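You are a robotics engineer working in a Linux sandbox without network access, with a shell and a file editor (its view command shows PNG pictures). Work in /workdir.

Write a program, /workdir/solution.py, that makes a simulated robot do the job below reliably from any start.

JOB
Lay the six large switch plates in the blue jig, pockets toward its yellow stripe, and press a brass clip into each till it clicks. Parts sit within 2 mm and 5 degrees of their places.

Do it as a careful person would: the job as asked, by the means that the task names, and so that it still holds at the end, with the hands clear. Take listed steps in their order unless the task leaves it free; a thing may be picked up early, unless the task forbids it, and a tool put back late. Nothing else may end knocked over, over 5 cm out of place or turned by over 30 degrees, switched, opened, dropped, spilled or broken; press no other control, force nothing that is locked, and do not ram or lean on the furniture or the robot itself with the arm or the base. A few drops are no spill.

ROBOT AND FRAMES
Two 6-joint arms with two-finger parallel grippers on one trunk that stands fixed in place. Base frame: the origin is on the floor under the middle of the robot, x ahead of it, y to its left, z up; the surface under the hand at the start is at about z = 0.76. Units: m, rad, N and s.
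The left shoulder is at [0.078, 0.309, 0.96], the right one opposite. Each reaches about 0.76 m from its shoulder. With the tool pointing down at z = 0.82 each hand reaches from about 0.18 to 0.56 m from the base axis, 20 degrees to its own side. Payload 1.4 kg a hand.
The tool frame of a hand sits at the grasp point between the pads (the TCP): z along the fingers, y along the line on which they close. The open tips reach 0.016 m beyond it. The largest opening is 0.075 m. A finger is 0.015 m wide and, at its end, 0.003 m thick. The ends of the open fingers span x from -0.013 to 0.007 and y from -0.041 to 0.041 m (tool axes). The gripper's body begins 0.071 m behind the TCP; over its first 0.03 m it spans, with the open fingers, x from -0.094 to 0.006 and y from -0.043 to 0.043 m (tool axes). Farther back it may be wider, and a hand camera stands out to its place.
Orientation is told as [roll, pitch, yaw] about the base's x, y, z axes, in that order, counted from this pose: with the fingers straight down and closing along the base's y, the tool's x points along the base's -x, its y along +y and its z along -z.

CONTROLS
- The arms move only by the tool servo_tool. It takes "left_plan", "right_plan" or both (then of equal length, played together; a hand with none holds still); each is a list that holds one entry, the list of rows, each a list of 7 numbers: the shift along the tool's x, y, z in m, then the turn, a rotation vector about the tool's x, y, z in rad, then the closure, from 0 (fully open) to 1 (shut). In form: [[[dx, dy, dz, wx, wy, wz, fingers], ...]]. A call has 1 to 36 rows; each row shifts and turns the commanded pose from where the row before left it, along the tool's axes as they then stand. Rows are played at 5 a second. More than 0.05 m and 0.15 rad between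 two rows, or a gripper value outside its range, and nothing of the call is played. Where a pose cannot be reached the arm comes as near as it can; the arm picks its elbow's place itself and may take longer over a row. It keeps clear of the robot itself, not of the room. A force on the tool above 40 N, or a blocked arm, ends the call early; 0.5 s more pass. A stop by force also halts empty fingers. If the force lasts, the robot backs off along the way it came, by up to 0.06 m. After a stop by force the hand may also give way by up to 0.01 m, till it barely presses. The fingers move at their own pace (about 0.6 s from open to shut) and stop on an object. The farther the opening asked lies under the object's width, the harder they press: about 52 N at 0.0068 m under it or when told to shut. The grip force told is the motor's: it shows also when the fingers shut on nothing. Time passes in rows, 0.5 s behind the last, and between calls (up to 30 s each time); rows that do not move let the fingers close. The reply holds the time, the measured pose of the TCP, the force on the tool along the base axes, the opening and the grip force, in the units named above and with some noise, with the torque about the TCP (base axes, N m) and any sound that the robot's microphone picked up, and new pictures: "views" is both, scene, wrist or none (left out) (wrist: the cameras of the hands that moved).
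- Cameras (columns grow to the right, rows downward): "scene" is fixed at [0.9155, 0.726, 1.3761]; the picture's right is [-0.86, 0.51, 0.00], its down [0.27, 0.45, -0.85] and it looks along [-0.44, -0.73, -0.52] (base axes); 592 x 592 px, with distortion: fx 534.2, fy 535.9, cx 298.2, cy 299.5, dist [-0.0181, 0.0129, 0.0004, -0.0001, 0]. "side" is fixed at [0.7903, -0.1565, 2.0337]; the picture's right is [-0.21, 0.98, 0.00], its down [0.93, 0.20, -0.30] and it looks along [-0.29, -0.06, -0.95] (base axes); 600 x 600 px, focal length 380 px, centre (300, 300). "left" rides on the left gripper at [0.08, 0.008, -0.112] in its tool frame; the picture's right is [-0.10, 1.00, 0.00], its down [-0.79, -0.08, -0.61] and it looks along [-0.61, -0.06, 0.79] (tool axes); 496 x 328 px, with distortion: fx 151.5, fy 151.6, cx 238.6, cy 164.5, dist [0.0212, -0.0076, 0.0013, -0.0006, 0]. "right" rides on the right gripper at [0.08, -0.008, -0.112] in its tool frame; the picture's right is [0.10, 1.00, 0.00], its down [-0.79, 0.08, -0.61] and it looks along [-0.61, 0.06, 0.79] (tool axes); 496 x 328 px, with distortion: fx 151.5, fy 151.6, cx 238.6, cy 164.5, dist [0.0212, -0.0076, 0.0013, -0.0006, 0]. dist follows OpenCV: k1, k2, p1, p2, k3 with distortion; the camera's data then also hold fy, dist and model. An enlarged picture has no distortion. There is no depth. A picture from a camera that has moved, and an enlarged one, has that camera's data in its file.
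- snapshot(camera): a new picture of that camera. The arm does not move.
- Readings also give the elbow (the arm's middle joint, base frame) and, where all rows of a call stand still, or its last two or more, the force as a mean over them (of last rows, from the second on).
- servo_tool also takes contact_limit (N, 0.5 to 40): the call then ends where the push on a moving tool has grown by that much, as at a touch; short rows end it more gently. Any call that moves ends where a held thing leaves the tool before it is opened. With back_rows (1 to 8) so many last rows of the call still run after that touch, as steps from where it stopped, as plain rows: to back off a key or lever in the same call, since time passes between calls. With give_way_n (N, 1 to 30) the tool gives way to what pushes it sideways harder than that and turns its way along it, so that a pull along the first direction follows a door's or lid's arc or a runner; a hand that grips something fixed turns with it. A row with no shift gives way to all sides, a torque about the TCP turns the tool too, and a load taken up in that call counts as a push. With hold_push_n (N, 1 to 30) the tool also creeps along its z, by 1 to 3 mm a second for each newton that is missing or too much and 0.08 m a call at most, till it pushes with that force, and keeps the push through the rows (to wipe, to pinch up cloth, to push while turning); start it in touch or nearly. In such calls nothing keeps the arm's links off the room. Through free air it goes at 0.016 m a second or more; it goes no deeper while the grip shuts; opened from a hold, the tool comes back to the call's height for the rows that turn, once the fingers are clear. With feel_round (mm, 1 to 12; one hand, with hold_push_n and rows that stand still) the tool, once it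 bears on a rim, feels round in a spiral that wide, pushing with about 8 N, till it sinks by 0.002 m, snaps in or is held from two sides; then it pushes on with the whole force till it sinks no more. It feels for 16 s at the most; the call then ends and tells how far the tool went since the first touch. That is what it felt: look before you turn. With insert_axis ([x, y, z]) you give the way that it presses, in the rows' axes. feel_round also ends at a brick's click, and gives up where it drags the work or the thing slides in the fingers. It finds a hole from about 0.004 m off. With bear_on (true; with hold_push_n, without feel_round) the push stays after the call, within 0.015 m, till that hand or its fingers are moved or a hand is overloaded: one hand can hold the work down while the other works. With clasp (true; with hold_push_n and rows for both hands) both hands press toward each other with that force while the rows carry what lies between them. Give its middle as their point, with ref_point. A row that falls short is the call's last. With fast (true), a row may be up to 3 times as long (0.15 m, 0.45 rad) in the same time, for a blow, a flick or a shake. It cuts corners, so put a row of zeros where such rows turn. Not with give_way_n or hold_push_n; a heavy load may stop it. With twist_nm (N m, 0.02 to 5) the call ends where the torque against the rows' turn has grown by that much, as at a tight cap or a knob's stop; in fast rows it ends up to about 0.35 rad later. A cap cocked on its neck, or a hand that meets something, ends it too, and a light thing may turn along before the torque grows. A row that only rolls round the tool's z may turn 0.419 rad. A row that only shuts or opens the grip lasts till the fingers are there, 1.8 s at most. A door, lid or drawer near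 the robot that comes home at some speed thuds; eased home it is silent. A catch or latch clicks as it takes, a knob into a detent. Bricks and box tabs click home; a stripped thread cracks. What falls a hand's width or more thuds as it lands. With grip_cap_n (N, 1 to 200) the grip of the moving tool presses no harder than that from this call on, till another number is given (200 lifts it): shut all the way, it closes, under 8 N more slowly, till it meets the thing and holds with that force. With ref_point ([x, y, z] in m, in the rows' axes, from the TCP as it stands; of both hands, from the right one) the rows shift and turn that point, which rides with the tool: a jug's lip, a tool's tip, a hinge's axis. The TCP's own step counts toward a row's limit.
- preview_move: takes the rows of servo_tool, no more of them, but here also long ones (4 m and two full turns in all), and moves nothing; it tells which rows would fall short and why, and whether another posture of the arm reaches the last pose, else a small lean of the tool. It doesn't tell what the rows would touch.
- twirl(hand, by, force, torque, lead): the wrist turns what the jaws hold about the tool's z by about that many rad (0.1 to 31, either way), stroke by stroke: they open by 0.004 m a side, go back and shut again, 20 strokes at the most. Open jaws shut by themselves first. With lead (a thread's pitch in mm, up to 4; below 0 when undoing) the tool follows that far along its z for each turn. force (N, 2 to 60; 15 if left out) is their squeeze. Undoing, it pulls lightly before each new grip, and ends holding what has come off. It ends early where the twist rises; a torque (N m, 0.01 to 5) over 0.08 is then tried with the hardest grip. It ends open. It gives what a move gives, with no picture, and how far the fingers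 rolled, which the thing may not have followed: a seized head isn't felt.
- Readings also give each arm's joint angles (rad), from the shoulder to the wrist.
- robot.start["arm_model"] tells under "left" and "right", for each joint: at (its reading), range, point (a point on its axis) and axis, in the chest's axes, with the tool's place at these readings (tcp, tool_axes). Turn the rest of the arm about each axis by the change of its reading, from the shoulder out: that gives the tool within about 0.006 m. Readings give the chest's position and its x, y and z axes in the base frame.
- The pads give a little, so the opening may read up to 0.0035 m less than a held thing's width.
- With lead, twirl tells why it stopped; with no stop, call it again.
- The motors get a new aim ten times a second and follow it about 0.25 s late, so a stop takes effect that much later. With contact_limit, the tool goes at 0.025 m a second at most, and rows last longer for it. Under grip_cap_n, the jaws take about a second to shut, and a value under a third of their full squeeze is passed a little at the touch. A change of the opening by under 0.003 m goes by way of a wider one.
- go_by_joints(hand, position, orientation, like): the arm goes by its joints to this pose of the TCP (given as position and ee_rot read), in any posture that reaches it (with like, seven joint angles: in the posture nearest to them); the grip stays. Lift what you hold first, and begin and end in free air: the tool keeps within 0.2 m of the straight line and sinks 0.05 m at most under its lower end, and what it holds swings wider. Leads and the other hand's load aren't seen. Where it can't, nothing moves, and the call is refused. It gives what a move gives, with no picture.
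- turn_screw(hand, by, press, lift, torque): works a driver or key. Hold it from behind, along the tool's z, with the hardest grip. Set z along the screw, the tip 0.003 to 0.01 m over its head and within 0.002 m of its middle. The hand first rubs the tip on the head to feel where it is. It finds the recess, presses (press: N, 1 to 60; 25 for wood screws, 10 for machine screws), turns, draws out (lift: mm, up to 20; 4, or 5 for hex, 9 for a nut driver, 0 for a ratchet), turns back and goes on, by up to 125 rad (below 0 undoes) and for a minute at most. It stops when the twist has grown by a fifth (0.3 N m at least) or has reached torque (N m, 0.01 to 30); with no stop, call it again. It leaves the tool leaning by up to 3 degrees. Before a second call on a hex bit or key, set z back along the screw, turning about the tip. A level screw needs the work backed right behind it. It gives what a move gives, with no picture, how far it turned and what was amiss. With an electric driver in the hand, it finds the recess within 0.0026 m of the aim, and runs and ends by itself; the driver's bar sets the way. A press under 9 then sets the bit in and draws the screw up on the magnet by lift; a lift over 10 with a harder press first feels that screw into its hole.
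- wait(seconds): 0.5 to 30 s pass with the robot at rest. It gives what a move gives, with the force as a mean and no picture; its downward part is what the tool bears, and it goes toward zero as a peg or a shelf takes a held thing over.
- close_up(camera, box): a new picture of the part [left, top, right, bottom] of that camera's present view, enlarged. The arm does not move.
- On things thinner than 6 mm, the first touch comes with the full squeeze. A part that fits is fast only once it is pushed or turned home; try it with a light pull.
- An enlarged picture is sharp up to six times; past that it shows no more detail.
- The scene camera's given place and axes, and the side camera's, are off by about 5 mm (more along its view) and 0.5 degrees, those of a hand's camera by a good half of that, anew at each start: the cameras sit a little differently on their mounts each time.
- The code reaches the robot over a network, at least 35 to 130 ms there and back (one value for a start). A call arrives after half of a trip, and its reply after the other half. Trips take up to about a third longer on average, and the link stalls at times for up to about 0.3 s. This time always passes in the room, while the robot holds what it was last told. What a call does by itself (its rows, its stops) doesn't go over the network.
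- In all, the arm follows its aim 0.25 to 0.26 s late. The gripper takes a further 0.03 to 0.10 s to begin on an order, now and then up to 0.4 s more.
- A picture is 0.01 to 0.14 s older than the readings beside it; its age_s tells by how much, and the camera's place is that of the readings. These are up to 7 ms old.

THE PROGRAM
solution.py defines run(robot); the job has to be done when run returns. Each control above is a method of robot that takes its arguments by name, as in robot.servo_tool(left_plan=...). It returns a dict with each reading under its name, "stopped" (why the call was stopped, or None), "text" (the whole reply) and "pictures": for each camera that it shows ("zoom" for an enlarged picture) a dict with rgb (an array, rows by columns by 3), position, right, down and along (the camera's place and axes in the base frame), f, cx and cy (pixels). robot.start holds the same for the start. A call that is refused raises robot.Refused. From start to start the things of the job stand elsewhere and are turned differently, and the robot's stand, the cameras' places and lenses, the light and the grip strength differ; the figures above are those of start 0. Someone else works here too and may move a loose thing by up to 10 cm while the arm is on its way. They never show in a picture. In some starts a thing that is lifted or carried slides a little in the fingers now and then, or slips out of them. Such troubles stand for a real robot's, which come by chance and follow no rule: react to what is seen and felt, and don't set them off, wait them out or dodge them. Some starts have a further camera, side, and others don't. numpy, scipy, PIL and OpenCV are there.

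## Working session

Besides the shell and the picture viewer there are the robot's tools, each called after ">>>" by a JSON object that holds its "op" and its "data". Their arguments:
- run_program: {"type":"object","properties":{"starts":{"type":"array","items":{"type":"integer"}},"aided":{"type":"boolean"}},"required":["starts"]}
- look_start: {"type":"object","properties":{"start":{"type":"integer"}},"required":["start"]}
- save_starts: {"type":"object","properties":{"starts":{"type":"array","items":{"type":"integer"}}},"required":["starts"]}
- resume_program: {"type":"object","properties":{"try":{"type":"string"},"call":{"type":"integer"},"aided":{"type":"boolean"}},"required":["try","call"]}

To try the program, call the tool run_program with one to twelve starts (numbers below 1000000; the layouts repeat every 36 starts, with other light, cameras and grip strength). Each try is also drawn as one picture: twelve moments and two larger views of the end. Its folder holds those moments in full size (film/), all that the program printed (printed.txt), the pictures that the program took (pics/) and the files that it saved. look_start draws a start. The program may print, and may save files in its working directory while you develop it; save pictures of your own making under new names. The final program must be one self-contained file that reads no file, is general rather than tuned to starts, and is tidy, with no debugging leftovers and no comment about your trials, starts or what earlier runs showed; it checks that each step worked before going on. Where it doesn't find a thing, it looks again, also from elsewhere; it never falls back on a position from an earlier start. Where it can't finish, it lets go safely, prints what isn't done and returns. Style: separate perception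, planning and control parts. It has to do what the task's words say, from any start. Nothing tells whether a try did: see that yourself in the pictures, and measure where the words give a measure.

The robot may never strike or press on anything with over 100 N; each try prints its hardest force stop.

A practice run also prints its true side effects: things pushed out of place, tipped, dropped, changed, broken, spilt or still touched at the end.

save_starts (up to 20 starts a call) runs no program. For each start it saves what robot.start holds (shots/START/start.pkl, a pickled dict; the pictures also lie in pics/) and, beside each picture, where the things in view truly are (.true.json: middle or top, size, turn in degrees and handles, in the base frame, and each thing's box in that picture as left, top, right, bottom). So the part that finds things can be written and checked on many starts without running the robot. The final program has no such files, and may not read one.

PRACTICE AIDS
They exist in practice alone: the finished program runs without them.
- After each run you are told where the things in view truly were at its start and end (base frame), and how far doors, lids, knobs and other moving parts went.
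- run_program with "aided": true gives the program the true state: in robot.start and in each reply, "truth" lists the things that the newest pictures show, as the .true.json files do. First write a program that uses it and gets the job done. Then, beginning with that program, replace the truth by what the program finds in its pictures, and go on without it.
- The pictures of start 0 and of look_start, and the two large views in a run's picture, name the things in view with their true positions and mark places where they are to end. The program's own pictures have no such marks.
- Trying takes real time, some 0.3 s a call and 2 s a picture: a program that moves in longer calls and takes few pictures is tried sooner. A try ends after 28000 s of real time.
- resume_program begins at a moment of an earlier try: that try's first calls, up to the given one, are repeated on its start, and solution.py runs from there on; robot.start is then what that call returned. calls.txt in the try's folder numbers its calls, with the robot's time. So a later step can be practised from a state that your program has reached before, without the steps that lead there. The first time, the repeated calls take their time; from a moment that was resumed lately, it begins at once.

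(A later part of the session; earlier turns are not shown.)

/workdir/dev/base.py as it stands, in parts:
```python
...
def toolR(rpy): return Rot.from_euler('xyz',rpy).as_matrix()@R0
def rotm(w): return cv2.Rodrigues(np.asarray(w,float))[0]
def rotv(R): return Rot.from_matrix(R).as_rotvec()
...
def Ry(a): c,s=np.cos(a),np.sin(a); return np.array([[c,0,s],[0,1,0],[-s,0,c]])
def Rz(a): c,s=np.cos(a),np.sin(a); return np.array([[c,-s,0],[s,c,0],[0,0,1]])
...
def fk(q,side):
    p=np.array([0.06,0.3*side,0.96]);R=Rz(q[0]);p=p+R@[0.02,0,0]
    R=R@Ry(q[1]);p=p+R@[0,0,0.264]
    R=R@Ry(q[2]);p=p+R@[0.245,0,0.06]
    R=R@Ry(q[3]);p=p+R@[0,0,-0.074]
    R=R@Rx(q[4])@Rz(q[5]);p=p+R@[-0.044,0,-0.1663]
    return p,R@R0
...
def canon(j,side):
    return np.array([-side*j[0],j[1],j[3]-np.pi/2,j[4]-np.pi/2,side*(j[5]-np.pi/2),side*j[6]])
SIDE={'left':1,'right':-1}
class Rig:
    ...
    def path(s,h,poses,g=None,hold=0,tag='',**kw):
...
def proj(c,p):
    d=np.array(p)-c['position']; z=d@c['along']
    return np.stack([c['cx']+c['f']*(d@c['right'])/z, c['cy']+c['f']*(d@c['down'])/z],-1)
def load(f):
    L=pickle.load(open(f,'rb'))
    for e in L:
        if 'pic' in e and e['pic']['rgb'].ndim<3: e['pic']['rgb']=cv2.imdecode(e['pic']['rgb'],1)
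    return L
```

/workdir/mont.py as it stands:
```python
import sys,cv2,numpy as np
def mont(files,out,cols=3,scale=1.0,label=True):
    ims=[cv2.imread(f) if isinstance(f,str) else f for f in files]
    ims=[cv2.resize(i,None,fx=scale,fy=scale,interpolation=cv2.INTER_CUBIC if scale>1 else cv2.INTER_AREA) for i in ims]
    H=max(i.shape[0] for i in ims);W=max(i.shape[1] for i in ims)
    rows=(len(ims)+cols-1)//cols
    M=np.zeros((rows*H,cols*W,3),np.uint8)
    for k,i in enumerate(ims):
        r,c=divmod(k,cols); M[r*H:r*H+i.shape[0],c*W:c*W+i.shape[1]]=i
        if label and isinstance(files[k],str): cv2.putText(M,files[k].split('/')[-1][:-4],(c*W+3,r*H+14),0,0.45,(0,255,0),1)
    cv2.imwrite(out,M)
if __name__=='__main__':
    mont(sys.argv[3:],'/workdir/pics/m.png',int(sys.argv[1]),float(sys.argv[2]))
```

View /workdir/pics/m.png

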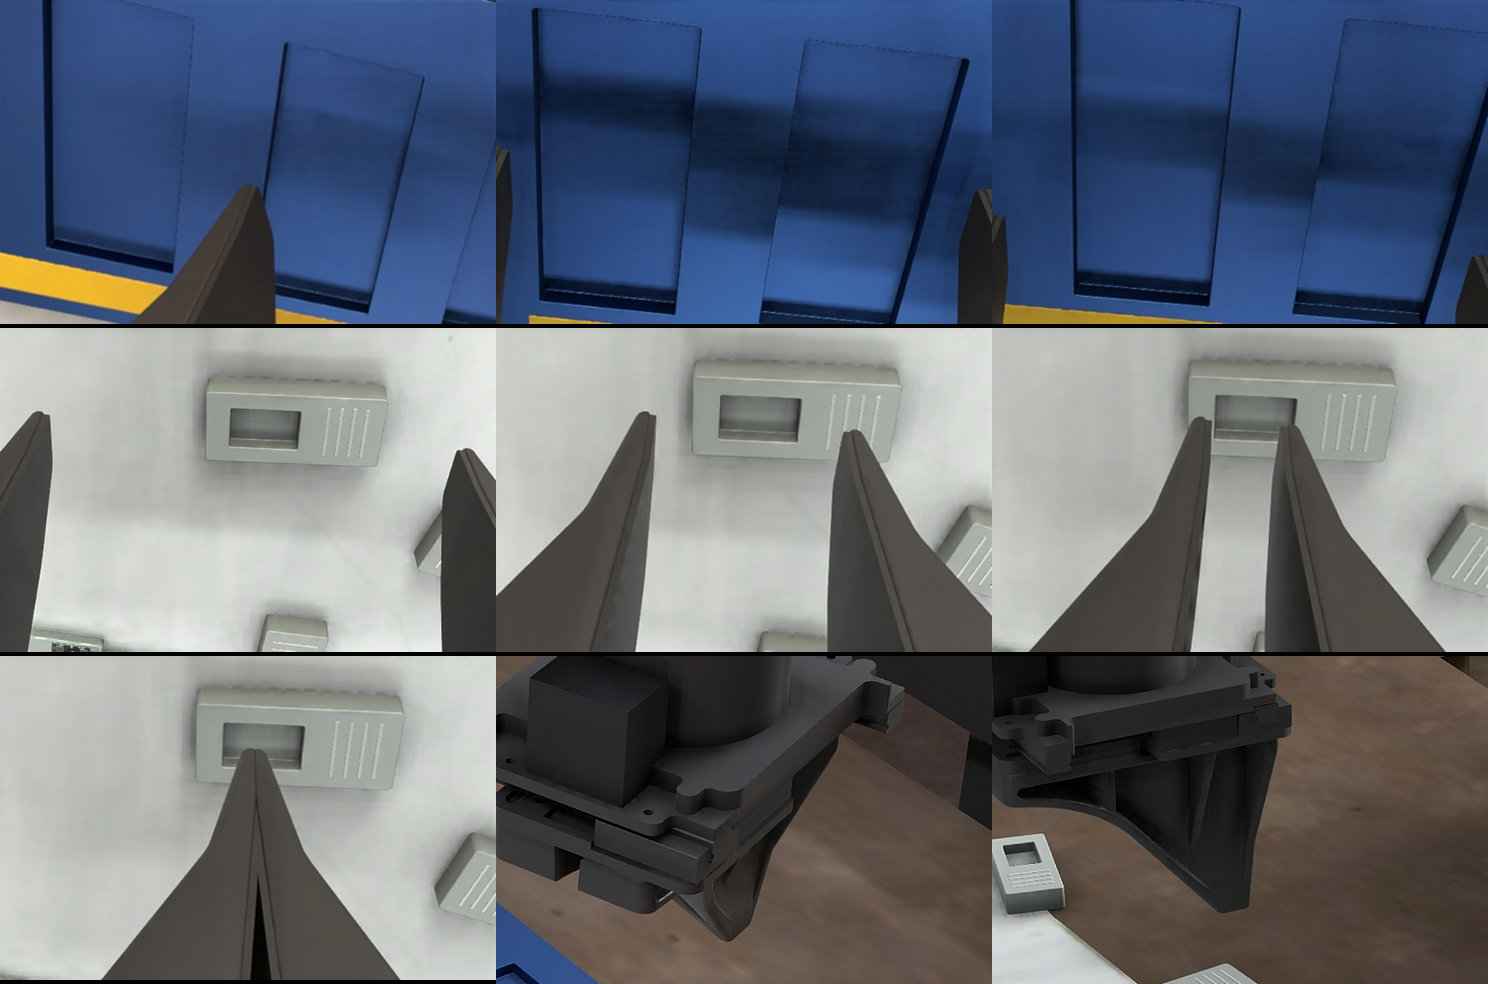

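```bash
cd /workdir; cat > dev/fitlib.py <<'EOF'
exec(open('/workdir/dev/base.py').read())
from scipy.optimize import least_squares
import sys; sys.path.insert(0,'/workdir')
from mont import mont
def T(R,p):
    M=np.eye(4);M[:3,:3]=R;M[:3,3]=p;return M
def camT(c): 
    U,_,V=np.linalg.svd(np.stack([c['right'],c['down'],c['along']],1)); return T(U@V,c['position'])
def inv(M): return np.linalg.inv(M)
def app(M,P): return P@M[:3,:3].T+M[:3,3]
def pix(c,Pc): return Pc[...,:2]/Pc[...,2:]*c['f']+[c['cx'],c['cy']]
def seg(a,b,step,trim=0.0):
    a,b=np.array(a,float),np.array(b,float); L=np.linalg.norm(b-a); d=(b-a)/L; a=a+d*trim;b=b-d*trim
    n=step; t=np.linspace(0,1,n+1)[:,None]; P=a+(b-a)*t
    return np.stack([P[:-1],P[1:]],1)
def rect(x0,x1,y0,y1,z,nx,ny,trim):
    # edges with outward normals
    return [(seg([x1,y0,z],[x1,y1,z],ny,trim),[1,0,0]),(seg([x1,y1,z],[x0,y1,z],nx,trim),[0,1,0]),(seg([x0,y1,z],[x0,y0,z],ny,trim),[-1,0,0]),(seg([x0,y0,z],[x1,y0,z],nx,trim),[0,-1,0])]
def profiles(img,U,R,m=7):
    d=U[:,1]-U[:,0]; n=np.stack([d[:,1],-d[:,0]],1); n/=np.linalg.norm(n,axis=1,keepdims=True)+1e-9
    t=(np.arange(m)+.5)/m; s=np.arange(-R,R+1)
    X=U[:,0,None,None,:]+d[:,None,None,:]*t[None,:,None,None]+n[:,None,None,:]*s[None,None,:,None]
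    X=(X.reshape(len(U)*m,len(s),2)+PIXOFF).astype(np.float32)
    v=cv2.remap(img,X[...,0],X[...,1],cv2.INTER_LINEAR,borderMode=cv2.BORDER_REPLICATE).reshape(len(U),m,len(s),-1).mean(1)
    return v,n
PIXOFF=-0.5
def match(c,img,M,E,R,sig,mask=None):
    U=pix(c,app(M,E)); v,n=profiles(img,U,R+1)
    g=np.linalg.norm(v[:,2:]-v[:,:-2],axis=2); s=np.arange(-R,R+1)
    pk=np.zeros_like(g,bool); pk[:,1:-1]=(g[:,1:-1]>=g[:,2:])&(g[:,1:-1]>g[:,:-2])
    k=np.argmax(pk*np.sqrt(g)*np.exp(-s**2/2/sig**2),1).clip(1,2*R-1); i=np.arange(len(g))
    a,b,d=g[i,k-1],g[i,k],g[i,k+1]; off=s[k]+np.clip(0.5*(a-d)/(a-2*b+d-1e-9),-.5,.5)
    mid=U.mean(1); H,W=img.shape[:2]
    w=np.clip(b/0.04,0,1)**2*(U.min(1)>2).all(1)*(U.max(1)<[W-2,H-2]).all(1)*pk[i,k]
    if mask is not None:
        for e in (0,1):
            q=np.clip(U[:,e],0,[W-1,H-1]).astype(int); w=w*(mask[q[:,1],q[:,0]]==0)
    return mid+n*off[:,None],n,w
def bump(M,x): return M@T(rotm(x[3:]),x[:3])
def prep(c): return cv2.GaussianBlur(np.sqrt(c['rgb'].astype(np.float32)/255),(0,0),0.7)
def fitpose(c,M,model,sigs=(12,8,5,3,2,1.5,1.5),mask=None,prior=None):
    img=prep(c)
    for sig in sigs:
        E,vis=model(inv(M)[:3,3])
        tg,n,w=match(c,img,M,E,int(2*sig+2),sig,mask); w=w*vis; mid=E.mean(1); M0=M
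        def res(x):
            r=((pix(c,app(bump(M0,x),mid))-tg)*n).sum(1)*np.sqrt(w)
            return np.r_[r,x[:3]/0.03,x[3:]/0.1]
        x=least_squares(res,np.zeros(6),loss='cauchy',f_scale=max(sig/3,0.3),x_scale=[1e-3]*3+[1e-2]*3,max_nfev=15).x; M=bump(M,x)
    r=((pix(c,app(M,mid))-tg)*n).sum(1)
    return M,(w*(abs(r)<0.7)).sum()/max((w>0).sum(),1),(tg,n,w)
def draw(c,M,model,k=2):
    im=cv2.resize(c['rgb'][...,::-1],None,fx=k,fy=k,interpolation=cv2.INTER_CUBIC); E,vis=model(inv(M)[:3,3])
    U=pix(c,app(M,E[vis>0]))
    for a,b in U:
        m=(a+b)/2; cv2.line(im,tuple(((a*.7+b*.3)*k*16-8).astype(int)),tuple(((a*.3+b*.7)*k*16-8).astype(int)),(0,0,255),1,cv2.LINE_AA,4)
    return im
def build(groups):
    E=np.concatenate([g[0] for g in groups]); vis=np.concatenate([np.broadcast_to(g[1],len(g[0])) for g in groups]).astype(float); return E,vis
def facing(e,n,eye,th=0.08):
    d=eye-e.mean(1); return d@np.array(n,float)/np.linalg.norm(d,axis=1)>th
JIG=dict(hx=0.045,hy=0.141,H=0.012,pitch=0.042,sw=0.013,s0=-0.0285,s1=0.0285,dep=0.004,t0=0.031,t1=0.040,ty=0.122)
def jig_model(p,slots=True):
    def f(eye):
        G=[]
        for e,n in rect(-p['hx'],p['hx'],-p['hy'],p['hy'],0,6,20,0.006): G.append((e,1))
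        for e,n in rect(-p['hx'],p['hx'],-p['hy'],p['hy'],-p['H'],6,20,0.006): G.append((e,facing(e,n,eye,0.2)))
        for e,n in rect(p['t0'],p['t1'],-p['ty'],p['ty'],0,1,20,0.001): G.append((e,1))
        for i in range(6):
            y=(i-2.5)*p['pitch']
            for e,n in rect(p['s0'],p['s1'],y-p['sw'],y+p['sw'],0,4,2,0.002): G.append((e,facing(e,-np.array(n),eye,0.3)*slots))
            for e,n in rect(p['s0'],p['s1'],y-p['sw'],y+p['sw'],-p['dep'],4,2,0.004): G.append((e,facing(e,-np.array(n),eye,0.4)*slots))
        return build(G)
    return f
def rays(c,u,v): 
    return c['along']+np.outer((u-c['cx'])/c['f'],c['right'])+np.outer((v-c['cy'])/c['f'],c['down'])
def ground(c,u,v,z):
    d=rays(c,u,v); return c['position']+d*((z-c['position'][2])/d[:,2:])
def fingermask(c):
    hsv=cv2.cvtColor(c['rgb'],cv2.COLOR_RGB2HSV); m=((hsv[...,1]<60)&(hsv[...,2]<110)).astype(np.uint8)
    return cv2.dilate(cv2.morphologyEx(m,cv2.MORPH_OPEN,np.ones((3,3))),np.ones((5,5)))
EOF
cat > dev/a1.py <<'EOF'
exec(open('/workdir/dev/fitlib.py').read())
out=[]
for s in (0,5,11,17):
    L=load(f'/workdir/dev/cal{s}.pkl')
    for e in L:
        if e['tag']=='jig6' and e['cam']=='side':
            c=e['pic']; hsv=cv2.cvtColor(c['rgb'],cv2.COLOR_RGB2HSV)
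            b=((hsv[...,0]>100)&(hsv[...,0]<120)&(hsv[...,1]>90)).astype(np.uint8)
            n,lab,st,_=cv2.connectedComponentsWithStats(b); b=lab==1+np.argmax(st[1:,4])
            v,u=np.nonzero(b); P=ground(c,u,v,0.772); (cx,cy),(w,h),a=cv2.minAreaRect((P[:,:2]*1000).astype(np.float32))
            print(s,cx,cy,w,h,a)
            if len(out)<1:
                k=4; gx,gy=np.meshgrid(np.arange(-60,60,1/k),np.arange(-150,150,1/k),indexing='ij')
                a=np.radians((a+45)%90-45); P=np.stack([gx,gy,0*gx],-1)/1000@Rz(a).T+[cx/1000,cy/1000,0.772]
                U=proj(c,P).astype(np.float32)-.5; im=cv2.remap(c['rgb'][...,::-1],U[...,0],U[...,1],cv2.INTER_CUBIC)
                for x in range(0,300,10): cv2.line(im,(x*k,0),(x*k,10+10*(x%50==0)),(0,255,0))
                for x in range(0,120,10): cv2.line(im,(0,x*k),(10+10*(x%60==0),x*k),(0,255,0))
                out.append(im)
cv2.imwrite('/workdir/pics/m.png',np.vstack(out))
EOF
python3 dev/a1.py
```

```text
0 396.995849609375 -59.07780456542969 92.3023452758789 248.7729949951172 0.2098335474729538
0 396.943115234375 -34.07695007324219 92.38240814208984 252.7391357421875 0.19834788143634796
5 384.4918212890625 41.35491180419922 182.4691619873047 77.60726165771484 89.829833984375
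5 391.5133056640625 102.05852508544922 183.50155639648438 91.32402038574219 89.8311538696289
11 395.96759033203125 56.307289123535156 192.7607879638672 90.50154876708984 89.8522720336914
11 389.3031005859375 86.27156066894531 163.73086547851562 76.86083221435547 89.86212921142578
17 386.7359313964844 27.748886108398438 234.61566162109375 91.6287841796875 89.850830078125
17 386.8393249511719 70.51541137695312 234.60162353515625 91.66300201416016 89.89344024658203
```

View /workdir/pics/m.png

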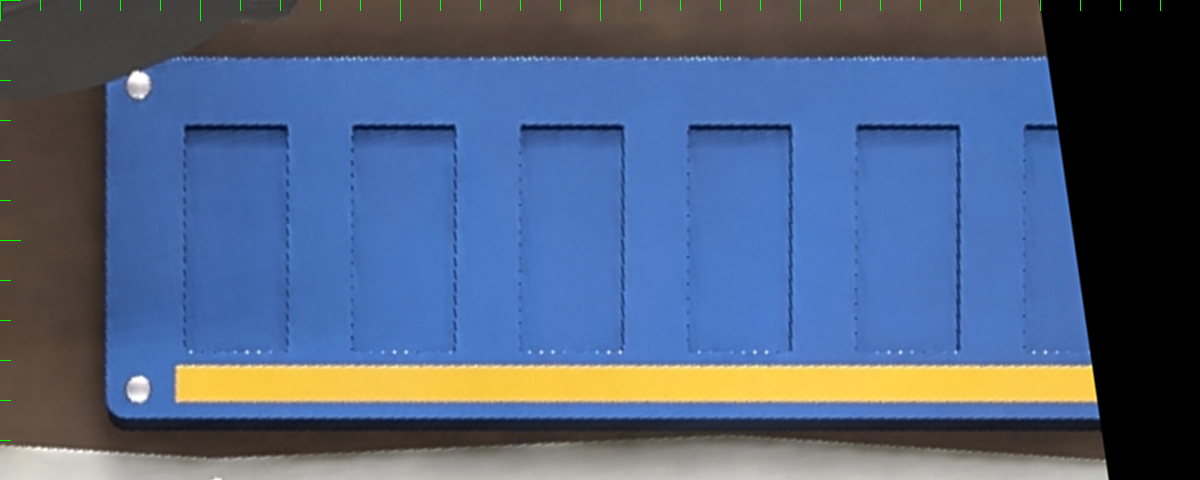

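```bash
cd /workdir; sed -i 's/^JIG=dict.*/JIG=dict(hx=0.045,hy=0.1375,H=0.012,pitch=0.042,sw=0.013,s0=-0.0285,s1=0.0285,dep=0.004,t0=0.032,t1=0.041,ty=0.120)/' dev/fitlib.py
cat > dev/a2.py <<'EOF'
exec(open('/workdir/dev/fitlib.py').read())
from scipy.optimize import minimize
J0={0:[0.395,-0.046],5:[0.390,0.072],11:[0.395,0.095],17:[0.385,0.049]}
def coarse(c,M):
    # colour-region alignment
    hsv=cv2.cvtColor(c['rgb'],cv2.COLOR_RGB2HSV)
    b=((hsv[...,0]>98)&(hsv[...,0]<122)&(hsv[...,1]>90)); y=((hsv[...,0]>17)&(hsv[...,0]<30)&(hsv[...,1]>120)&(hsv[...,2]>130))
    fm=fingermask(c)>0
    gx,gy=np.meshgrid(np.linspace(-0.06,0.06,61),np.linspace(-0.155,0.155,80)); P=np.stack([gx,gy,0*gx],-1).reshape(-1,3)
    ins=(abs(P[:,0])<0.045)&(abs(P[:,1])<0.1375); st=(P[:,0]>0.032)&(P[:,0]<0.041)&(abs(P[:,1])<0.12)
    for sg in (8,3):
        B=cv2.GaussianBlur(((b|y)*2.-1)*~fm,(0,0),sg).astype(np.float32);Y=cv2.GaussianBlur((y*1.-b*0.5)*~fm,(0,0),sg/2).astype(np.float32)
        def cost(x):
            U=pix(c,app(bump(M,x*[.01,.01,.01,.03,.03,.03]),P)).astype(np.float32)[None]
            return -(cv2.remap(B,U[...,0],U[...,1],1)[0]@(ins*2.-1)+2*cv2.remap(Y,U[...,0],U[...,1],1)[0]@st)+8*(x@x)
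        x=minimize(cost,np.zeros(6),method='Powell',options=dict(xtol=0.02,ftol=1e-3)).x; M=bump(M,x*[.01,.01,.01,.03,.03,.03])
    return M
res={};ims=[]
for s in J0:
    L=load(f'/workdir/dev/cal{s}.pkl'); res[s]=[]
    for i,e in enumerate(L):
        if e['tag']=='cal' and 'pic' in e:
            c=e['pic']; M=inv(camT(c))@T(np.eye(3),J0[s]+[0.772]); M=coarse(c,M)
            M,q,(tg,n,w)=fitpose(c,M,jig_model(JIG),sigs=(5,3,2,1.5,1.2,1.2),mask=fingermask(c))
            res[s].append(dict(i=i,h=e['cam'],M=M,q=q,n=(w>0.5).sum(),c={k:v for k,v in c.items() if k!='rgb'},r=e['r'],cmd=L[i-1]['cmd'],prev=L[i-3]['r']))
            if s==0 and i%24==5: ims.append(draw(c,M,jig_model(JIG),1))
    print(s,' '.join('%.2f'%r['q'] for r in res[s]))
pickle.dump(res,open('/workdir/dev/jigfits.pkl','wb'))
mont(ims,'/workdir/pics/m.png',3,1)
EOF
time python3 dev/a2.py
```

```text
0 0.92 0.87 0.85 0.85 0.85 0.88 0.92 0.96 0.91 0.96 0.89 0.84 0.76 0.84 0.73 0.88 0.93 0.78 0.90 0.94 0.79 0.97 0.95 0.87 0.74 0.96 0.97 0.86 0.94 0.94 0.94 0.88 0.94 0.96 0.93 0.94 0.98 0.99 0.98 0.92 0.96 1.00 0.97 0.95 0.92 0.94 0.93 0.90 0.95 0.91
5 0.91 0.95 0.99 1.00 0.98 0.96 0.98 0.95 0.94 0.96 0.76 0.93 0.77 0.95 0.76 0.95 0.99 0.96 0.93 0.95 0.99 0.91 0.92 0.91 0.86 0.93 0.94 0.84 0.94 1.00 0.87 0.88 0.76 0.96 0.91 0.89 0.77 0.88 0.96 0.77 0.89 0.84 0.84 0.70 0.84 0.90 0.91 0.81 0.86 0.82
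11 0.95 0.95 0.74 0.95 0.83 0.95 0.98 0.90 0.83 0.85 0.70 0.94 0.93 0.89 0.97 0.96 0.96 0.95 0.87 0.99 0.93 0.98 0.78 0.86 0.84 0.35 0.96 0.78 0.93 0.70 0.97 0.73 0.95 0.76 0.94 0.85 0.91 0.99 0.96 0.77 0.95 0.92 0.92 0.87 0.93 0.59 0.99 0.92 0.97 0.95
17 0.97 0.96 0.85 0.94 0.96 0.94 0.33 0.96 0.99 0.82 0.65 0.64 0.83 0.92 0.51 0.89 0.96 0.93 0.75 0.97 0.53 0.58 0.54 0.48 0.56 0.98 0.94 0.96 0.98 0.87 0.92 0.96 0.96 0.83 0.90 0.95 0.75 0.90 0.95 0.81 0.93 0.94 0.96 0.75 0.91 0.86 0.93 0.89 0.95 0.95
real	1m3.197s
user	1m1.157s
sys	0m1.104s
```

View /workdir/pics/m.png

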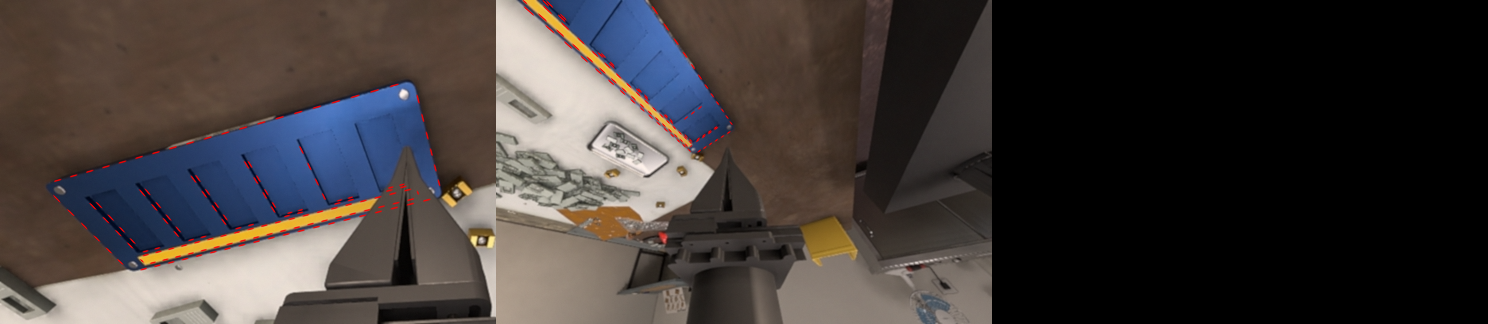

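```bash
cd /workdir; cat >> dev/fitlib.py <<'EOF'
def fitshape(views,mk,P,keys,iters=3,sig=1.2):
    """views: list of dict(c,M,mask). Gauss-Newton over shape with poses eliminated."""
    P=dict(P)
    for it in range(iters):
        Hs=np.zeros((len(keys),)*2); gs=np.zeros(len(keys)); rr=[]
        for v in views:
            c=v['c']; v['M'],v['q'],(tg,n,w)=fitpose(c,v['M'],mk(P),sigs=(sig*1.3,sig),mask=v.get('mask')); M=v['M']; eye=inv(M)[:3,3]
            def res(PP,x): return ((pix(c,app(bump(M,x),mk(PP)(eye)[0].mean(1)))-tg)*n).sum(1)
            r=res(P,np.zeros(6)); W=w/(1+(r/0.4)**2); rr+=list(r[w>0.5])
            A=np.stack([(res(P,np.eye(6)[k]*1e-5)-r)/1e-5 for k in range(6)],1); B=np.stack([(res(dict(P,**{k:P[k]+1e-5}),np.zeros(6))-r)/1e-5 for k in keys],1)
            A,B,r=A*np.sqrt(W)[:,None],B*np.sqrt(W)[:,None],r*np.sqrt(W); Pi=np.linalg.pinv(A)
            B=B-A@(Pi@B); r=r-A@(Pi@r); Hs+=B.T@B; gs+=B.T@r
        d=-np.linalg.solve(Hs+np.eye(len(keys))*1e5,gs)
        for k,x in zip(keys,d): P[k]+=x
        print({k:round(P[k]*1e3,2) for k in P},'mad',round(np.median(np.abs(rr)),3))
    return P
EOF
cat > dev/a3.py <<'EOF'
exec(open('/workdir/dev/fitlib.py').read())
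res=pickle.load(open('/workdir/dev/jigfits.pkl','rb')); views=[]; zv=[]
for s in res:
    L=load(f'/workdir/dev/cal{s}.pkl')
    for r in res[s]:
        if r['q']>0.7 and r['n']>60:
            c=L[r['i']]['pic']; views.append(dict(c=c,M=r['M'],mask=fingermask(c),r=r))
            if L[r['i']+1]['tag']=='slot': c=L[r['i']+1]['pic']; zv.append(dict(c=c,M=r['M'],mask=fingermask(c)))
P=fitshape(views,jig_model,JIG,[k for k in JIG if k not in('pitch',)])
fitshape(zv,jig_model,P,['sw','s0','s1','dep','t1'],sig=2.5)
for s in res:
    for r in res[s]: r['q']=0
for v in views: v['r']['M']=v['M']; v['r']['q']=v['q']
pickle.dump(res,open('/workdir/dev/jigfits2.pkl','wb'))
EOF
time python3 dev/a3.py
cat > dev/a4.py <<'EOF'
exec(open('/workdir/dev/fitlib.py').read())
res=pickle.load(open('/workdir/dev/jigfits2.pkl','rb'))
def grav(q):
    # lever arms of gravity about shoulder, elbow, wrist pitch, wrist roll
    a=0.264*np.sin(q[1]); b=0.252*np.sin(q[1]+q[2]+1.331); pit=q[1]+q[2]+q[3]; c=-0.12*np.sin(pit)*np.cos(q[4])
    return np.array([0,3*a+2*b+c*1,2*b+c,c,-0.05*np.sin(q[4])*np.cos(pit),0])
for s in res:
  for h,sd in SIDE.items():
    D=[r for r in res[s] if r['h']==h and r['q']>0.8]
    Q=[];C=[];
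    for r in D:
        p,R=np.array(r['r'][h+'_position']),toolR(r['r'][h+'_ee_rot']); r['qm']=canon(r['r'][h+'_joint angles'],sd)
        r['mount']=inv(T(R,p))@camT(r['c']); r['T']=T(R,p)
    def resid(x,mode):
        Jg=T(Rz(x[2]),[x[0],x[1],0.772]); out=[]
        for r in D:
            q=r['qm']; dq=x[3:9].copy()
            if mode>=1: dq[1:5]+=x[15:19]*grav(q)[1:5]
            if mode>=2: dq+=x[19:25]*q
            p0,Ra=fk(q,sd); p,R=fk(q+dq,sd); C=bump(T(R,p)@inv(T(Ra,p0))@r['T']@r['mount'],x[9:15])
            E=inv(Jg)@C@r['M']; out.append(np.r_[E[:3,3]*1e3,rotv(E[:3,:3])*200])
        return np.array(out)
    J=np.median([ (camT(r['c'])@r['M'])[:3,3] for r in D],0)
    e=[rotv((camT(r['c'])@r['M'])[:3,:3]) for r in D]
    print(s,h,len(D),'raw rot deg',np.degrees(np.mean(e,0)).round(1),np.degrees(np.std(e,0)).round(1),'J',J)
    for mode in (0,1,2):
        x0=np.zeros(25); x0[:2]=J[:2]
        sg=np.r_[1,1,.002,[.05]*6,[.003]*3,[.006]*3,[.05]*4,[.02]*6]
        o=least_squares(lambda x:np.r_[resid(x,mode).ravel(),0.3*(x-x0)/sg],x0,loss='soft_l1',x_scale=sg.clip(0,.01)); x=o.x
        print('  ',mode,np.sqrt((resid(x,mode)**2).mean(0)).round(2),'J',x[:2],'dq',(x[3:9]*1e3).round(),'mnt',(x[9:15]*1e3).round(1),(x[15:19]*1e3).round() if mode else '',(x[19:]*1e3).round() if mode>1 else '')
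EOF
python3 dev/a4.py
```

```text
{'hx': np.float64(45.13), 'hy': np.float64(137.67), 'H': np.float64(11.15), 'pitch': 42.0, 'sw': np.float64(13.08), 's0': np.float64(-28.58), 's1': np.float64(28.45), 'dep': np.float64(3.94), 't0': np.float64(31.87), 't1': np.float64(41.17), 'ty': np.float64(120.37)} mad 0.162
{'hx': np.float64(45.17), 'hy': np.float64(137.74), 'H': np.float64(10.91), 'pitch': 42.0, 'sw': np.float64(13.11), 's0': np.float64(-28.61), 's1': np.float64(28.42), 'dep': np.float64(3.91), 't0': np.float64(31.82), 't1': np.float64(41.23), 'ty': np.float64(120.51)} mad 0.129
{'hx': np.float64(45.19), 'hy': np.float64(137.76), 'H': np.float64(10.82), 'pitch': 42.0, 'sw': np.float64(13.13), 's0': np.float64(-28.62), 's1': np.float64(28.4), 'dep': np.float64(3.9), 't0': np.float64(31.8), 't1': np.float64(41.24), 'ty': np.float64(120.58)} mad 0.125
{'hx': np.float64(45.19), 'hy': np.float64(137.76), 'H': np.float64(10.82), 'pitch': 42.0, 'sw': np.float64(13.4), 's0': np.float64(-28.61), 's1': np.float64(28.28), 'dep': np.float64(3.9), 't0': np.float64(31.8), 't1': np.float64(41.14), 'ty': np.float64(120.58)} mad 0.109
{'hx': np.float64(45.19), 'hy': np.float64(137.76), 'H': np.float64(10.82), 'pitch': 42.0, 'sw': np.float64(13.89), 's0': np.float64(-28.61), 's1': np.float64(28.2), 'dep': np.float64(3.89), 't0': np.float64(31.8), 't1': np.float64(41.12), 'ty': np.float64(120.58)} mad 0.109
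{'hx': np.float64(45.19), 'hy': np.float64(137.76), 'H': np.float64(10.82), 'pitch': 42.0, 'sw': np.float64(13.94), 's0': np.float64(-28.61), 's1': np.float64(28.04), 'dep': np.float64(3.8), 't0': np.float64(31.8), 't1': np.float64(41.12), 'ty': np.float64(120.58)} mad 0.124
0 left 22 raw rot deg [-1.1 -1.2  1.3] [0.4 0.5 0.2] J [ 0.3974 -0.0586  0.7722]
   0 [2.18 2.26 1.98 1.05 1.72 0.59] J [ 0.3905 -0.0462] dq [ 13.  16.  -3.  20.  -6. -35.] mnt [ 2.4  0.4 -7.  -8.5  2.1  3.5]  
   1 [2.23 2.26 1.91 0.97 1.69 0.57] J [ 0.3867 -0.0457] dq [  8. -26.   8.  22.  -6. -29.] mnt [ 2.3 -2.5 -2.7 -6.8  3.4  4.8] [ 19.  14. 210. 177.] 
   2 [1.97 1.82 1.76 0.84 1.55 0.48] J [ 0.3885 -0.0484] dq [-10.  63. -64.  23.  -7. -25.] mnt [ 2.1 -1.1 -3.7 -6.1  3.9  4.7] [-101.  130.  141.    4.] [-23.  62.   1.  -1. -11.  -3.]
0 right 24 raw rot deg [ 2.2 -1.2 -1.6] [0.3 0.4 0.2] J [ 0.3917 -0.0404  0.7738]
   0 [0.89 1.11 0.49 0.6  0.81 0.59] J [ 0.3844 -0.054 ] dq [  2.   2.  17.  24. -19.  26.] mnt [-1.8  2.4 -0.4 -5.5  0.4 -0.6]  
   1 [0.74 0.99 0.43 0.4  0.63 0.59] J [ 0.3836 -0.0552] dq [  1. -19.  25.  34. -19.  27.] mnt [-1.9 -0.4  3.  -5.   0.3 -0. ] [ 11. -21. 221. 361.] 
   2 [0.78 0.85 0.43 0.4  0.6  0.44] J [ 0.3849 -0.0535] dq [ 11.   2.  12.  35. -20.  24.] mnt [-2.   0.6  1.4 -4.6  0.3  0.2] [  2. -18. 204.   7.] [-15.   0.  -0.  -0. -22.  -3.]
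5 left 22 raw rot deg [0.3 0.2 2.5] [0.4 0.4 0.1] J [0.4007 0.0503 0.7693]
   0 [0.72 0.97 0.67 0.53 1.25 0.42] J [0.3937 0.0521] dq [  4.   1.  18. -14.  -6. -49.] mnt [-1.9  0.3 -8.1 -7.4  0.1  0.9]  
   1 [0.58 0.83 0.6  0.49 1.13 0.41] J [0.392  0.0526] dq [  4. -29.  30.  -3.  -4. -48.] mnt [-1.6 -2.5 -4.4 -6.2 -1.8 -0.3] [ 18. -22. 222. 135.] 
   2 [0.66 0.75 0.58 0.48 1.06 0.33] J [0.3942 0.0513] dq [ -1.  -7. -10.   0.  -5. -46.] mnt [-1.7 -2.6 -4.5 -5.7 -1.5  0.4] [ -2.  26. 126.   6.] [-11.  11.   3.  -7. -12.  -2.]
5 right 20 raw rot deg [ 3.1 -4.6 -1.6] [1.3 0.9 0.2] J [0.3994 0.0712 0.7803]
   0 [5.22 6.24 6.17 4.17 3.52 0.63] J [0.3748 0.0569] dq [ -1.  41. -23.  79.  17.  29.] mnt [-0.5  0.7 -5.7 -7.4  2.3  1.2]  
   1 [5.05 6.11 6.28 4.09 3.38 0.62] J [0.3744 0.0578] dq [ 2. 35. -1. 89. 16. 27.] mnt [-0.5 -1.1 -2.6 -5.5  2.8  2. ] [  2. -62. 286. 104.] 
   2 [4.33 4.82 1.99 1.97 1.54 0.43] J [0.3709 0.0522] dq [   5.  321. -223.   58.   17.   28.] mnt [-0.4 -2.2 -0.6 -5.9  2.3  1.7] [-517.  461.  -86.    5.] [-10. 293. -26. -36. -15.  -4.]
11 left 21 raw rot deg [-0.8 -1.4 -3. ] [0.4 0.4 0.2] J [0.3976 0.0945 0.7751]
   0 [0.61 0.81 0.43 0.46 0.67 0.68] J [0.3871 0.0974] dq [  2.   7.   9.  13. -12.  50.] mnt [ 0.9 -2.8 -2.2 -8.6  7.3  3.8]  
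   1 [0.61 0.78 0.4  0.42 0.41 0.68] J [0.3864 0.0979] dq [ 2. -8. 13. 22. -9. 50.] mnt [ 0.9 -4.5  0.3 -6.4  5.4  2.4] [  8. -10. 173. 142.] 
   2 [0.58 0.73 0.42 0.4  0.4  0.64] J [0.3869 0.0976] dq [-1.  7.  5. 20. -9. 52.] mnt [ 0.9 -4.4  0.3 -6.   5.8  2.1] [-13.  -1. 139.   6.] [ -6.   9.  -3.  -5. -13.  -4.]
11 right 19 raw rot deg [-1.6  1.   2.3] [0.6 0.7 0.2] J [0.3885 0.0982 0.771 ]
   0 [3.41 2.11 3.35 1.98 2.43 0.77] J [0.3965 0.1021] dq [ -4. -22.  53. -62.  18. -38.] mnt [-0.8  1.9 -0.7 -6.2 -5.7 -4.4]  
   1 [3.21 2.04 3.1  1.88 2.29 0.76] J [0.3966 0.1022] dq [ -2. -10. -30. -63.  18. -40.] mnt [-1.3  2.1  0.4 -4.8 -7.5 -5.8] [-14. 171. -51. 191.] 
   2 [3.21 2.   2.45 1.5  1.86 0.68] J [0.3992 0.1052] dq [  12. -101.   18.  -50.   19.  -44.] mnt [-1.6  2.7  0.4 -5.2 -7.2 -5.7] [146.   7.  40.   6.] [-17. -73.   4.  -6. -19.  -2.]
17 left 16 raw rot deg [-1.4  1.6  1.6] [0.5 0.6 0.3] J [0.3914 0.0453 0.7733]
   0 [0.59 1.54 0.75 1.37 1.32 0.45] J [0.3954 0.0538] dq [ -9.   3.  18. -23.  37. -25.] mnt [ 1.5  1.8 -5.  -8.6 -2.5 -2.9]  
   1 [0.64 1.45 0.73 1.36 1.28 0.45] J [0.3945 0.0538] dq [-10. -13.  28. -21.  35. -25.] mnt [ 1.6  0.2 -2.8 -7.7 -0.3 -1. ] [  7. -16. 153.  96.] 
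   2 [0.63 1.29 0.65 1.31 1.29 0.45] J [0.3933 0.053 ] dq [-14.   5.  14. -26.  35. -22.] mnt [ 1.1 -1.5 -1.  -6.8  0.1 -0.4] [-23.   3.  32.   3.] [ -5.  10. -12. -23. -13.  -1.]
17 right 23 raw rot deg [0.8 0.8 1. ] [0.2 0.2 0.2] J [0.3927 0.0518 0.7727]
   0 [0.9  1.1  0.61 0.67 0.73 0.65] J [0.3937 0.0483] dq [  2.   0.  16. -12. -20. -18.] mnt [-0.9  1.  -4.4 -5.4  3.9  5.2]  
   1 [0.77 0.89 0.55 0.57 0.53 0.66] J [0.3921 0.0481] dq [  4. -20.  51.  -3. -23. -20.] mnt [-0.9 -1.5 -1.2 -4.1  5.9  6.6] [ 10. -68. 265.  31.] 
   2 [0.81 0.83 0.56 0.55 0.52 0.51] J [0.393 0.049] dq [ 10.  -8.  29.  -3. -22. -25.] mnt [-0.4 -1.2 -1.8 -3.3  5.1  5.9] [  1. -38. 204.   0.] [-9.  4.  1. -4. -6. -6.]
real	1m21.903s
user	1m12.680s
sys	0m3.877s
```

```bash
cd /workdir; cat > dev/a5.py <<'EOF'
exec(open('/workdir/dev/fitlib.py').read())
res=pickle.load(open('/workdir/dev/jigfits2.pkl','rb'))
def grav(q):
    a=0.264*np.sin(q[1]); b=0.252*np.sin(q[1]+q[2]+1.331); pit=q[1]+q[2]+q[3]
    p,R=fk(q,1); w=fk(q,1)[0]-R@[0.044,0,0.1663]; com=w+R@[0.005,0,0.05]
    Rp=Rz(q[0])@Ry(pit); j4=w+Rp@[0,0,0.074]; F=np.array([0,0,-1.])
    t4=np.cross(com-j4,F)@Rp[:,1]; t5=np.cross(com-w,F)@Rp[:,0]
    return np.array([0,3*a+2*b+t4,2*b+t4,t4,t5,0])
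for s in res:
  for h,sd in SIDE.items():
    D=[r for r in res[s] if r['h']==h and r['q']>0.85]
    for r in D:
        p,R=np.array(r['r'][h+'_position']),toolR(r['r'][h+'_ee_rot']); r['qm']=canon(r['r'][h+'_joint angles'],sd)
        r['mount']=inv(T(R,p))@camT(r['c']); r['T']=T(R,p); r['dir']=np.tanh((r['qm']-canon(r['prev'][h+'_joint angles'],sd))/0.01)
        r['g']=grav(r['qm']); r['Tc']=inv(T(*fk(r['qm'],sd)[::-1]))@camT(r['c'])
    def resid(x):
        Jg=T(Rz(x[2]),[x[0],x[1],0.772+x[33]]); out=[]
        for r in D:
            q=r['qm']; dq=x[3:9]+x[15:21]*r['g']+x[21:27]*r['dir']+x[27:33]*np.tanh(r['g']/0.01)
            p,R=fk(q+dq,sd); C=bump(T(R,p)@r['Tc'],x[9:15])
            E=inv(r['M'])@inv(C)@Jg; out.append(np.r_[E[:3,3]*1e3,rotv(E[:3,:3])*200])
        return np.array(out)
    J=np.median([ (camT(r['c'])@r['M'])[:3,3] for r in D],0)
    x0=np.zeros(34); x0[:2]=J[:2]
    sg=np.r_[1,1,.002,[.05]*6,[.003]*3,[.006]*3,.01,.02,.03,.3,.3,.01,[.01]*6,[.001]*3,.01,.01,.001,.003]
    for k in range(2):
        x=least_squares(lambda x:np.r_[resid(x).ravel(),0.3*(x-x0)/sg],x0,loss='cauchy',x_scale=sg.clip(0,.01)).x
        r=resid(x); D=[d for d,e in zip(D,r) if abs(e).max()<2.5]
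    print(s,h[0],len(r),len(D),np.sqrt((r**2).mean(0)).round(2),'J',x[[0,1,33]],'dq',(x[3:9]*1e3).round(),'mnt',(x[9:15]*1e3).round(1),'\n     sag',(x[16:20]*1e3).round(),'dir',(x[21:27]*1e3).round(1),'gsign',(x[30:32]*1e3).round(1))
EOF
python3 dev/a5.py
```

```text
0 l 19 19 [0.33 0.28 0.33 0.2  0.31 0.28] J [ 0.3851 -0.0485  0.0037] dq [  1. -28.  14.  30.  -5. -24.] mnt [ 1.5 -0.9 -3.8 -5.9  1.8  1.2] 
     sag [  19.   -9.  163. -104.] dir [-2.7 -1.3  0.  -0.6 -2.5 -1.3] gsign [1.4 3.3]
0 r 24 24 [0.36 0.32 0.28 0.32 0.51 0.21] J [ 0.3844 -0.0527  0.0001] dq [  6.  -8.  -0.  39. -21.  24.] mnt [-1.7  0.2  2.3 -3.1  1.3  2.2] 
     sag [ 10.   4. 294.  88.] dir [-2.6 -1.2  0.4 -0.8 -2.2 -1.2] gsign [-1.1  1.7]
5 l 20 20 [0.28 0.32 0.48 0.29 0.62 0.25] J [0.3941 0.0527 0.0003] dq [  4. -20.   2.  -1.  -5. -48.] mnt [-1.3 -1.9 -5.3 -5.7 -0.3  0.8] 
     sag [  17.   13.   96. -371.] dir [-2.1 -1.3 -0.3 -2.  -1.5 -0.3] gsign [-0.2  7. ]
5 r 15 15 [0.26 0.34 0.32 0.51 0.55 0.24] J [ 0.3734  0.054  -0.0001] dq [-0. 19.  9. 66. 12. 29.] mnt [ 0.4  0.5 -1.   1.5  1.6  0.9] 
     sag [-11.   9. 182.  34.] dir [-2.4 -1.3 -1.  -0.5 -2.5 -1.2] gsign [-0.9  1.2]
11 l 19 19 [0.32 0.45 0.25 0.32 0.27 0.27] J [0.3878 0.0973 0.0023] dq [ 3. -9.  0. 26. -8. 49.] mnt [ 0.6 -3.5 -0.4 -2.2  6.2  2.7] 
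     sag [  9.   1. 169.  44.] dir [-2.6 -0.7  0.1 -0.8 -1.6 -1.6] gsign [-0.4  1. ]
11 r 16 15 [0.42 0.36 0.79 0.64 0.68 0.25] J [ 0.4008  0.1055 -0.0025] dq [ -1.  -7. -25. -50.  16. -40.] mnt [-1.5  3.3  0.5 -4.2 -6.3 -2.6] 
     sag [ 10.  81. 189. -19.] dir [-2.9 -1.2 -1.4 -1.6 -1.3 -1.5] gsign [-1.2  1.2]
17 l 13 12 [0.26 0.42 0.74 0.33 0.84 0.37] J [0.3961 0.0516 0.0013] dq [-10. -13.  10.  -8.  36. -23.] mnt [ 0.4 -0.6 -1.3 -3.4 -0.7 -0.4] 
     sag [  10.  -17.   28. -145.] dir [-1.5  0.5  0.9 -0.7 -1.3 -1. ] gsign [3.6 6.4]
17 r 22 22 [0.35 0.3  0.35 0.34 0.29 0.17] J [ 0.3933  0.0517 -0.0005] dq [  6. -21.  15. -10. -19. -23.] mnt [ 0.9  0.1 -2.6 -2.2  2.4  2.5] 
     sag [  17.   -3.  159. -244.] dir [-2.7 -1.3  0.7 -0.1 -2.  -1.5] gsign [0.5 4.6]
```

```bash
cd /workdir; cat >> dev/fitlib.py <<'EOF'
PL=dict(hx=0.028,hy=0.0125,H=0.010,bx=0.028,by=0.0125,p0=0.0,p1=0.021,py=0.0065,dep=0.006)
def plate_model(p):
    def f(eye):
        G=[];z=p['H']
        for e,n in rect(-p['hx'],p['hx'],-p['hy'],p['hy'],z,8,4,0.002): G.append((e,1))
        for e,n in rect(-p['bx'],p['bx'],-p['by'],p['by'],0,8,4,0.002): G.append((e,facing(e,n,eye,0.15)))
        for e,n in rect(p['p0'],p['p1'],-p['py'],p['py'],z,4,3,0.001): G.append((e,1))
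        for e,n in rect(p['p0'],p['p1'],-p['py'],p['py'],z-p['dep'],4,3,0.001):
            m=e.mean(1); t=m+(eye-m)*(p['dep']/(eye[2]-m[:,2:]))
            G.append((e,facing(e,-np.array(n),eye,0.2)*(t[:,0]>p['p0']+.001)*(t[:,0]<p['p1']-.001)*(abs(t[:,1])<p['py']-.001)))
        return build(G)
    return f
CL=dict(hx=0.0105,hy=0.0065,H=0.012,fx=0.005,tx=0.0105,ty=0.0065)
def clip_model(p):
    def f(eye):
        G=[];z=p['H']
        for s in(1,-1):
            a,b=sorted((s*p['fx'],s*p['tx']))
            for e,n in rect(a,b,-p['ty'],p['ty'],z,2,4,0.0006): G.append((e,1))
        for e,n in rect(-p['hx'],p['hx'],-p['hy'],p['hy'],0,6,4,0.001): G.append((e,facing(e,n,eye,0.1)))
        for sx in(1,-1):
            for sy in(1,-1):
                e=seg([sx*p['hx'],sy*p['hy'],0],[sx*p['hx'],sy*p['hy'],z-0.001],3,0.001)
                G.append((e,facing(e,[sx,0,0],eye,0.1)|facing(e,[0,sy,0],eye,0.1)))
        return build(G)
    return f
def search(c,ctr,model,yaws,rad=0.03,step=0.001,zs=(0.76,)):
    img=cv2.GaussianBlur(prep(c),(0,0),1.5); gx=cv2.Sobel(img,-1,1,0)/8; gy=cv2.Sobel(img,-1,0,1)/8
    a,b,d=(gx*gx).sum(2),(gx*gy).sum(2),(gy*gy).sum(2); nrm=a+d+0.006**2; F=np.dstack([(a-d)/nrm,2*b/nrm]); F=cv2.GaussianBlur(F,(0,0),1.5)
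    Ci=inv(camT(c)); best=(-1,None); g=np.arange(-rad,rad,step); D=np.stack(np.meshgrid(g,g,[0]),-1).reshape(-1,3)
    for z in zs:
      for y in yaws:
        W=T(Rz(y),[ctr[0],ctr[1],z]); E,vis=model(inv(Ci@W)[:3,3]); E=app(W,E[vis>0]); U=pix(c,app(Ci,E)); t=U[:,1]-U[:,0]; th=np.arctan2(t[:,1],t[:,0])*2+np.pi
        X=pix(c,app(Ci,E.mean(1)[None]+D[:,None])).astype(np.float32)-.5; v=cv2.remap(F,X[...,0],X[...,1],1)
        sc=(v[...,0]*np.cos(th)+v[...,1]*np.sin(th)).mean(1); k=sc.argmax()
        if sc[k]>best[0]: best=(sc[k],Ci@T(Rz(y),np.r_[ctr[:2],z]+D[k]))
    return best
EOF
cat > dev/a6.py <<'EOF'
exec(open('/workdir/dev/fitlib.py').read())
TR={(0,'right'):([0.437,-0.311],5),(0,'left'):([0.442,0.099],-62),(5,'left'):([0.418,0.297],-71),(11,'left'):([0.459,0.426],96)}
V={'left':[],'right':[]}
for (s,h),(ctr,yaw) in TR.items():
    L=load(f'/workdir/dev/cal{s}.pkl'); mk,P=(plate_model,PL) if h=='right' else (clip_model,CL)
    for e in L:
        if e['tag']=='obj' and e['cam']==h:
            c=e['pic']; sc,M=search(c,np.array(ctr),mk(P),np.radians(yaw+np.arange(-6,7,3)),zs=(0.754,0.76,0.766))
            M,q,_=fitpose(c,M,mk(P),sigs=(5,3,2,2,2)); 
            if sc>0.5: V[h].append(dict(c=c,M=M))
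            print(s,h,round(sc,2),round(q,2),end='; ')
print()
P=fitshape(V['right'],plate_model,PL,[k for k in PL if k!='hx'],sig=2)
C=fitshape(V['left'],clip_model,CL,[k for k in CL if k!='hx'],sig=2)
def crop(v,mdl,k,r):
    im=draw(v['c'],v['M'],mdl,k); u=(pix(v['c'],app(v['M'],np.array([0,0,0.006])))*k).astype(int); im=cv2.copyMakeBorder(im,r,r,r,r,0); return im[u[1]:u[1]+2*r,u[0]:u[0]+2*r]
mont([crop(v,plate_model(P),2,250) for v in V['right'][2:7:2]]+[crop(v,clip_model(C),3,250) for v in V['left'][:3]],'/workdir/pics/m.png',3,1)
pickle.dump(V,open('/workdir/dev/objfits.pkl','wb'))
EOF
python3 dev/a6.py 2>&1 | sed 's/np.float64//g'
```

```text
0 right 0.65 0.58; 0 right 0.69 0.6; 0 right 0.71 0.51; 0 right 0.7 0.58; 0 right 0.68 0.61; 0 right 0.65 0.56; 0 right 0.61 0.64; 0 left 0.71 0.81; 0 left 0.81 0.72; 0 left 0.8 0.53; 0 left 0.78 0.83; 0 left 0.24 0.38; 0 left 0.46 0.56; 0 left 0.6 0.65; 5 left 0.79 0.58; 5 left 0.84 0.65; 5 left 0.92 0.79; 5 left 0.71 0.77; 5 left 0.81 0.69; 5 left 0.89 0.79; 5 left 0.73 0.74; 11 left 0.79 0.81; 11 left 0.78 0.64; 11 left 0.82 0.91; 11 left 0.82 0.61; 11 left 0.83 0.74; 11 left 0.9 0.73; 11 left 0.76 0.75; 
{'hx': 28.0, 'hy': (12.54), 'H': (9.77), 'bx': (28.2), 'by': (12.53), 'p0': (-0.03), 'p1': (20.98), 'py': (6.49), 'dep': (5.79)} mad 0.328
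{'hx': 28.0, 'hy': (12.52), 'H': (9.51), 'bx': (28.37), 'by': (12.64), 'p0': (-0.04), 'p1': (20.97), 'py': (6.46), 'dep': (5.67)} mad 0.317
{'hx': 28.0, 'hy': (12.51), 'H': (9.18), 'bx': (28.64), 'by': (12.79), 'p0': (-0.04), 'p1': (20.96), 'py': (6.42), 'dep': (5.59)} mad 0.336
{'hx': 10.5, 'hy': (6.51), 'H': (12.11), 'fx': (5.02), 'tx': (10.5), 'ty': (6.52)} mad 0.288
{'hx': 10.5, 'hy': (6.5), 'H': (12.2), 'fx': (5.04), 'tx': (10.5), 'ty': (6.53)} mad 0.291
{'hx': 10.5, 'hy': (6.5), 'H': (12.27), 'fx': (5.05), 'tx': (10.49), 'ty': (6.54)} mad 0.279
```

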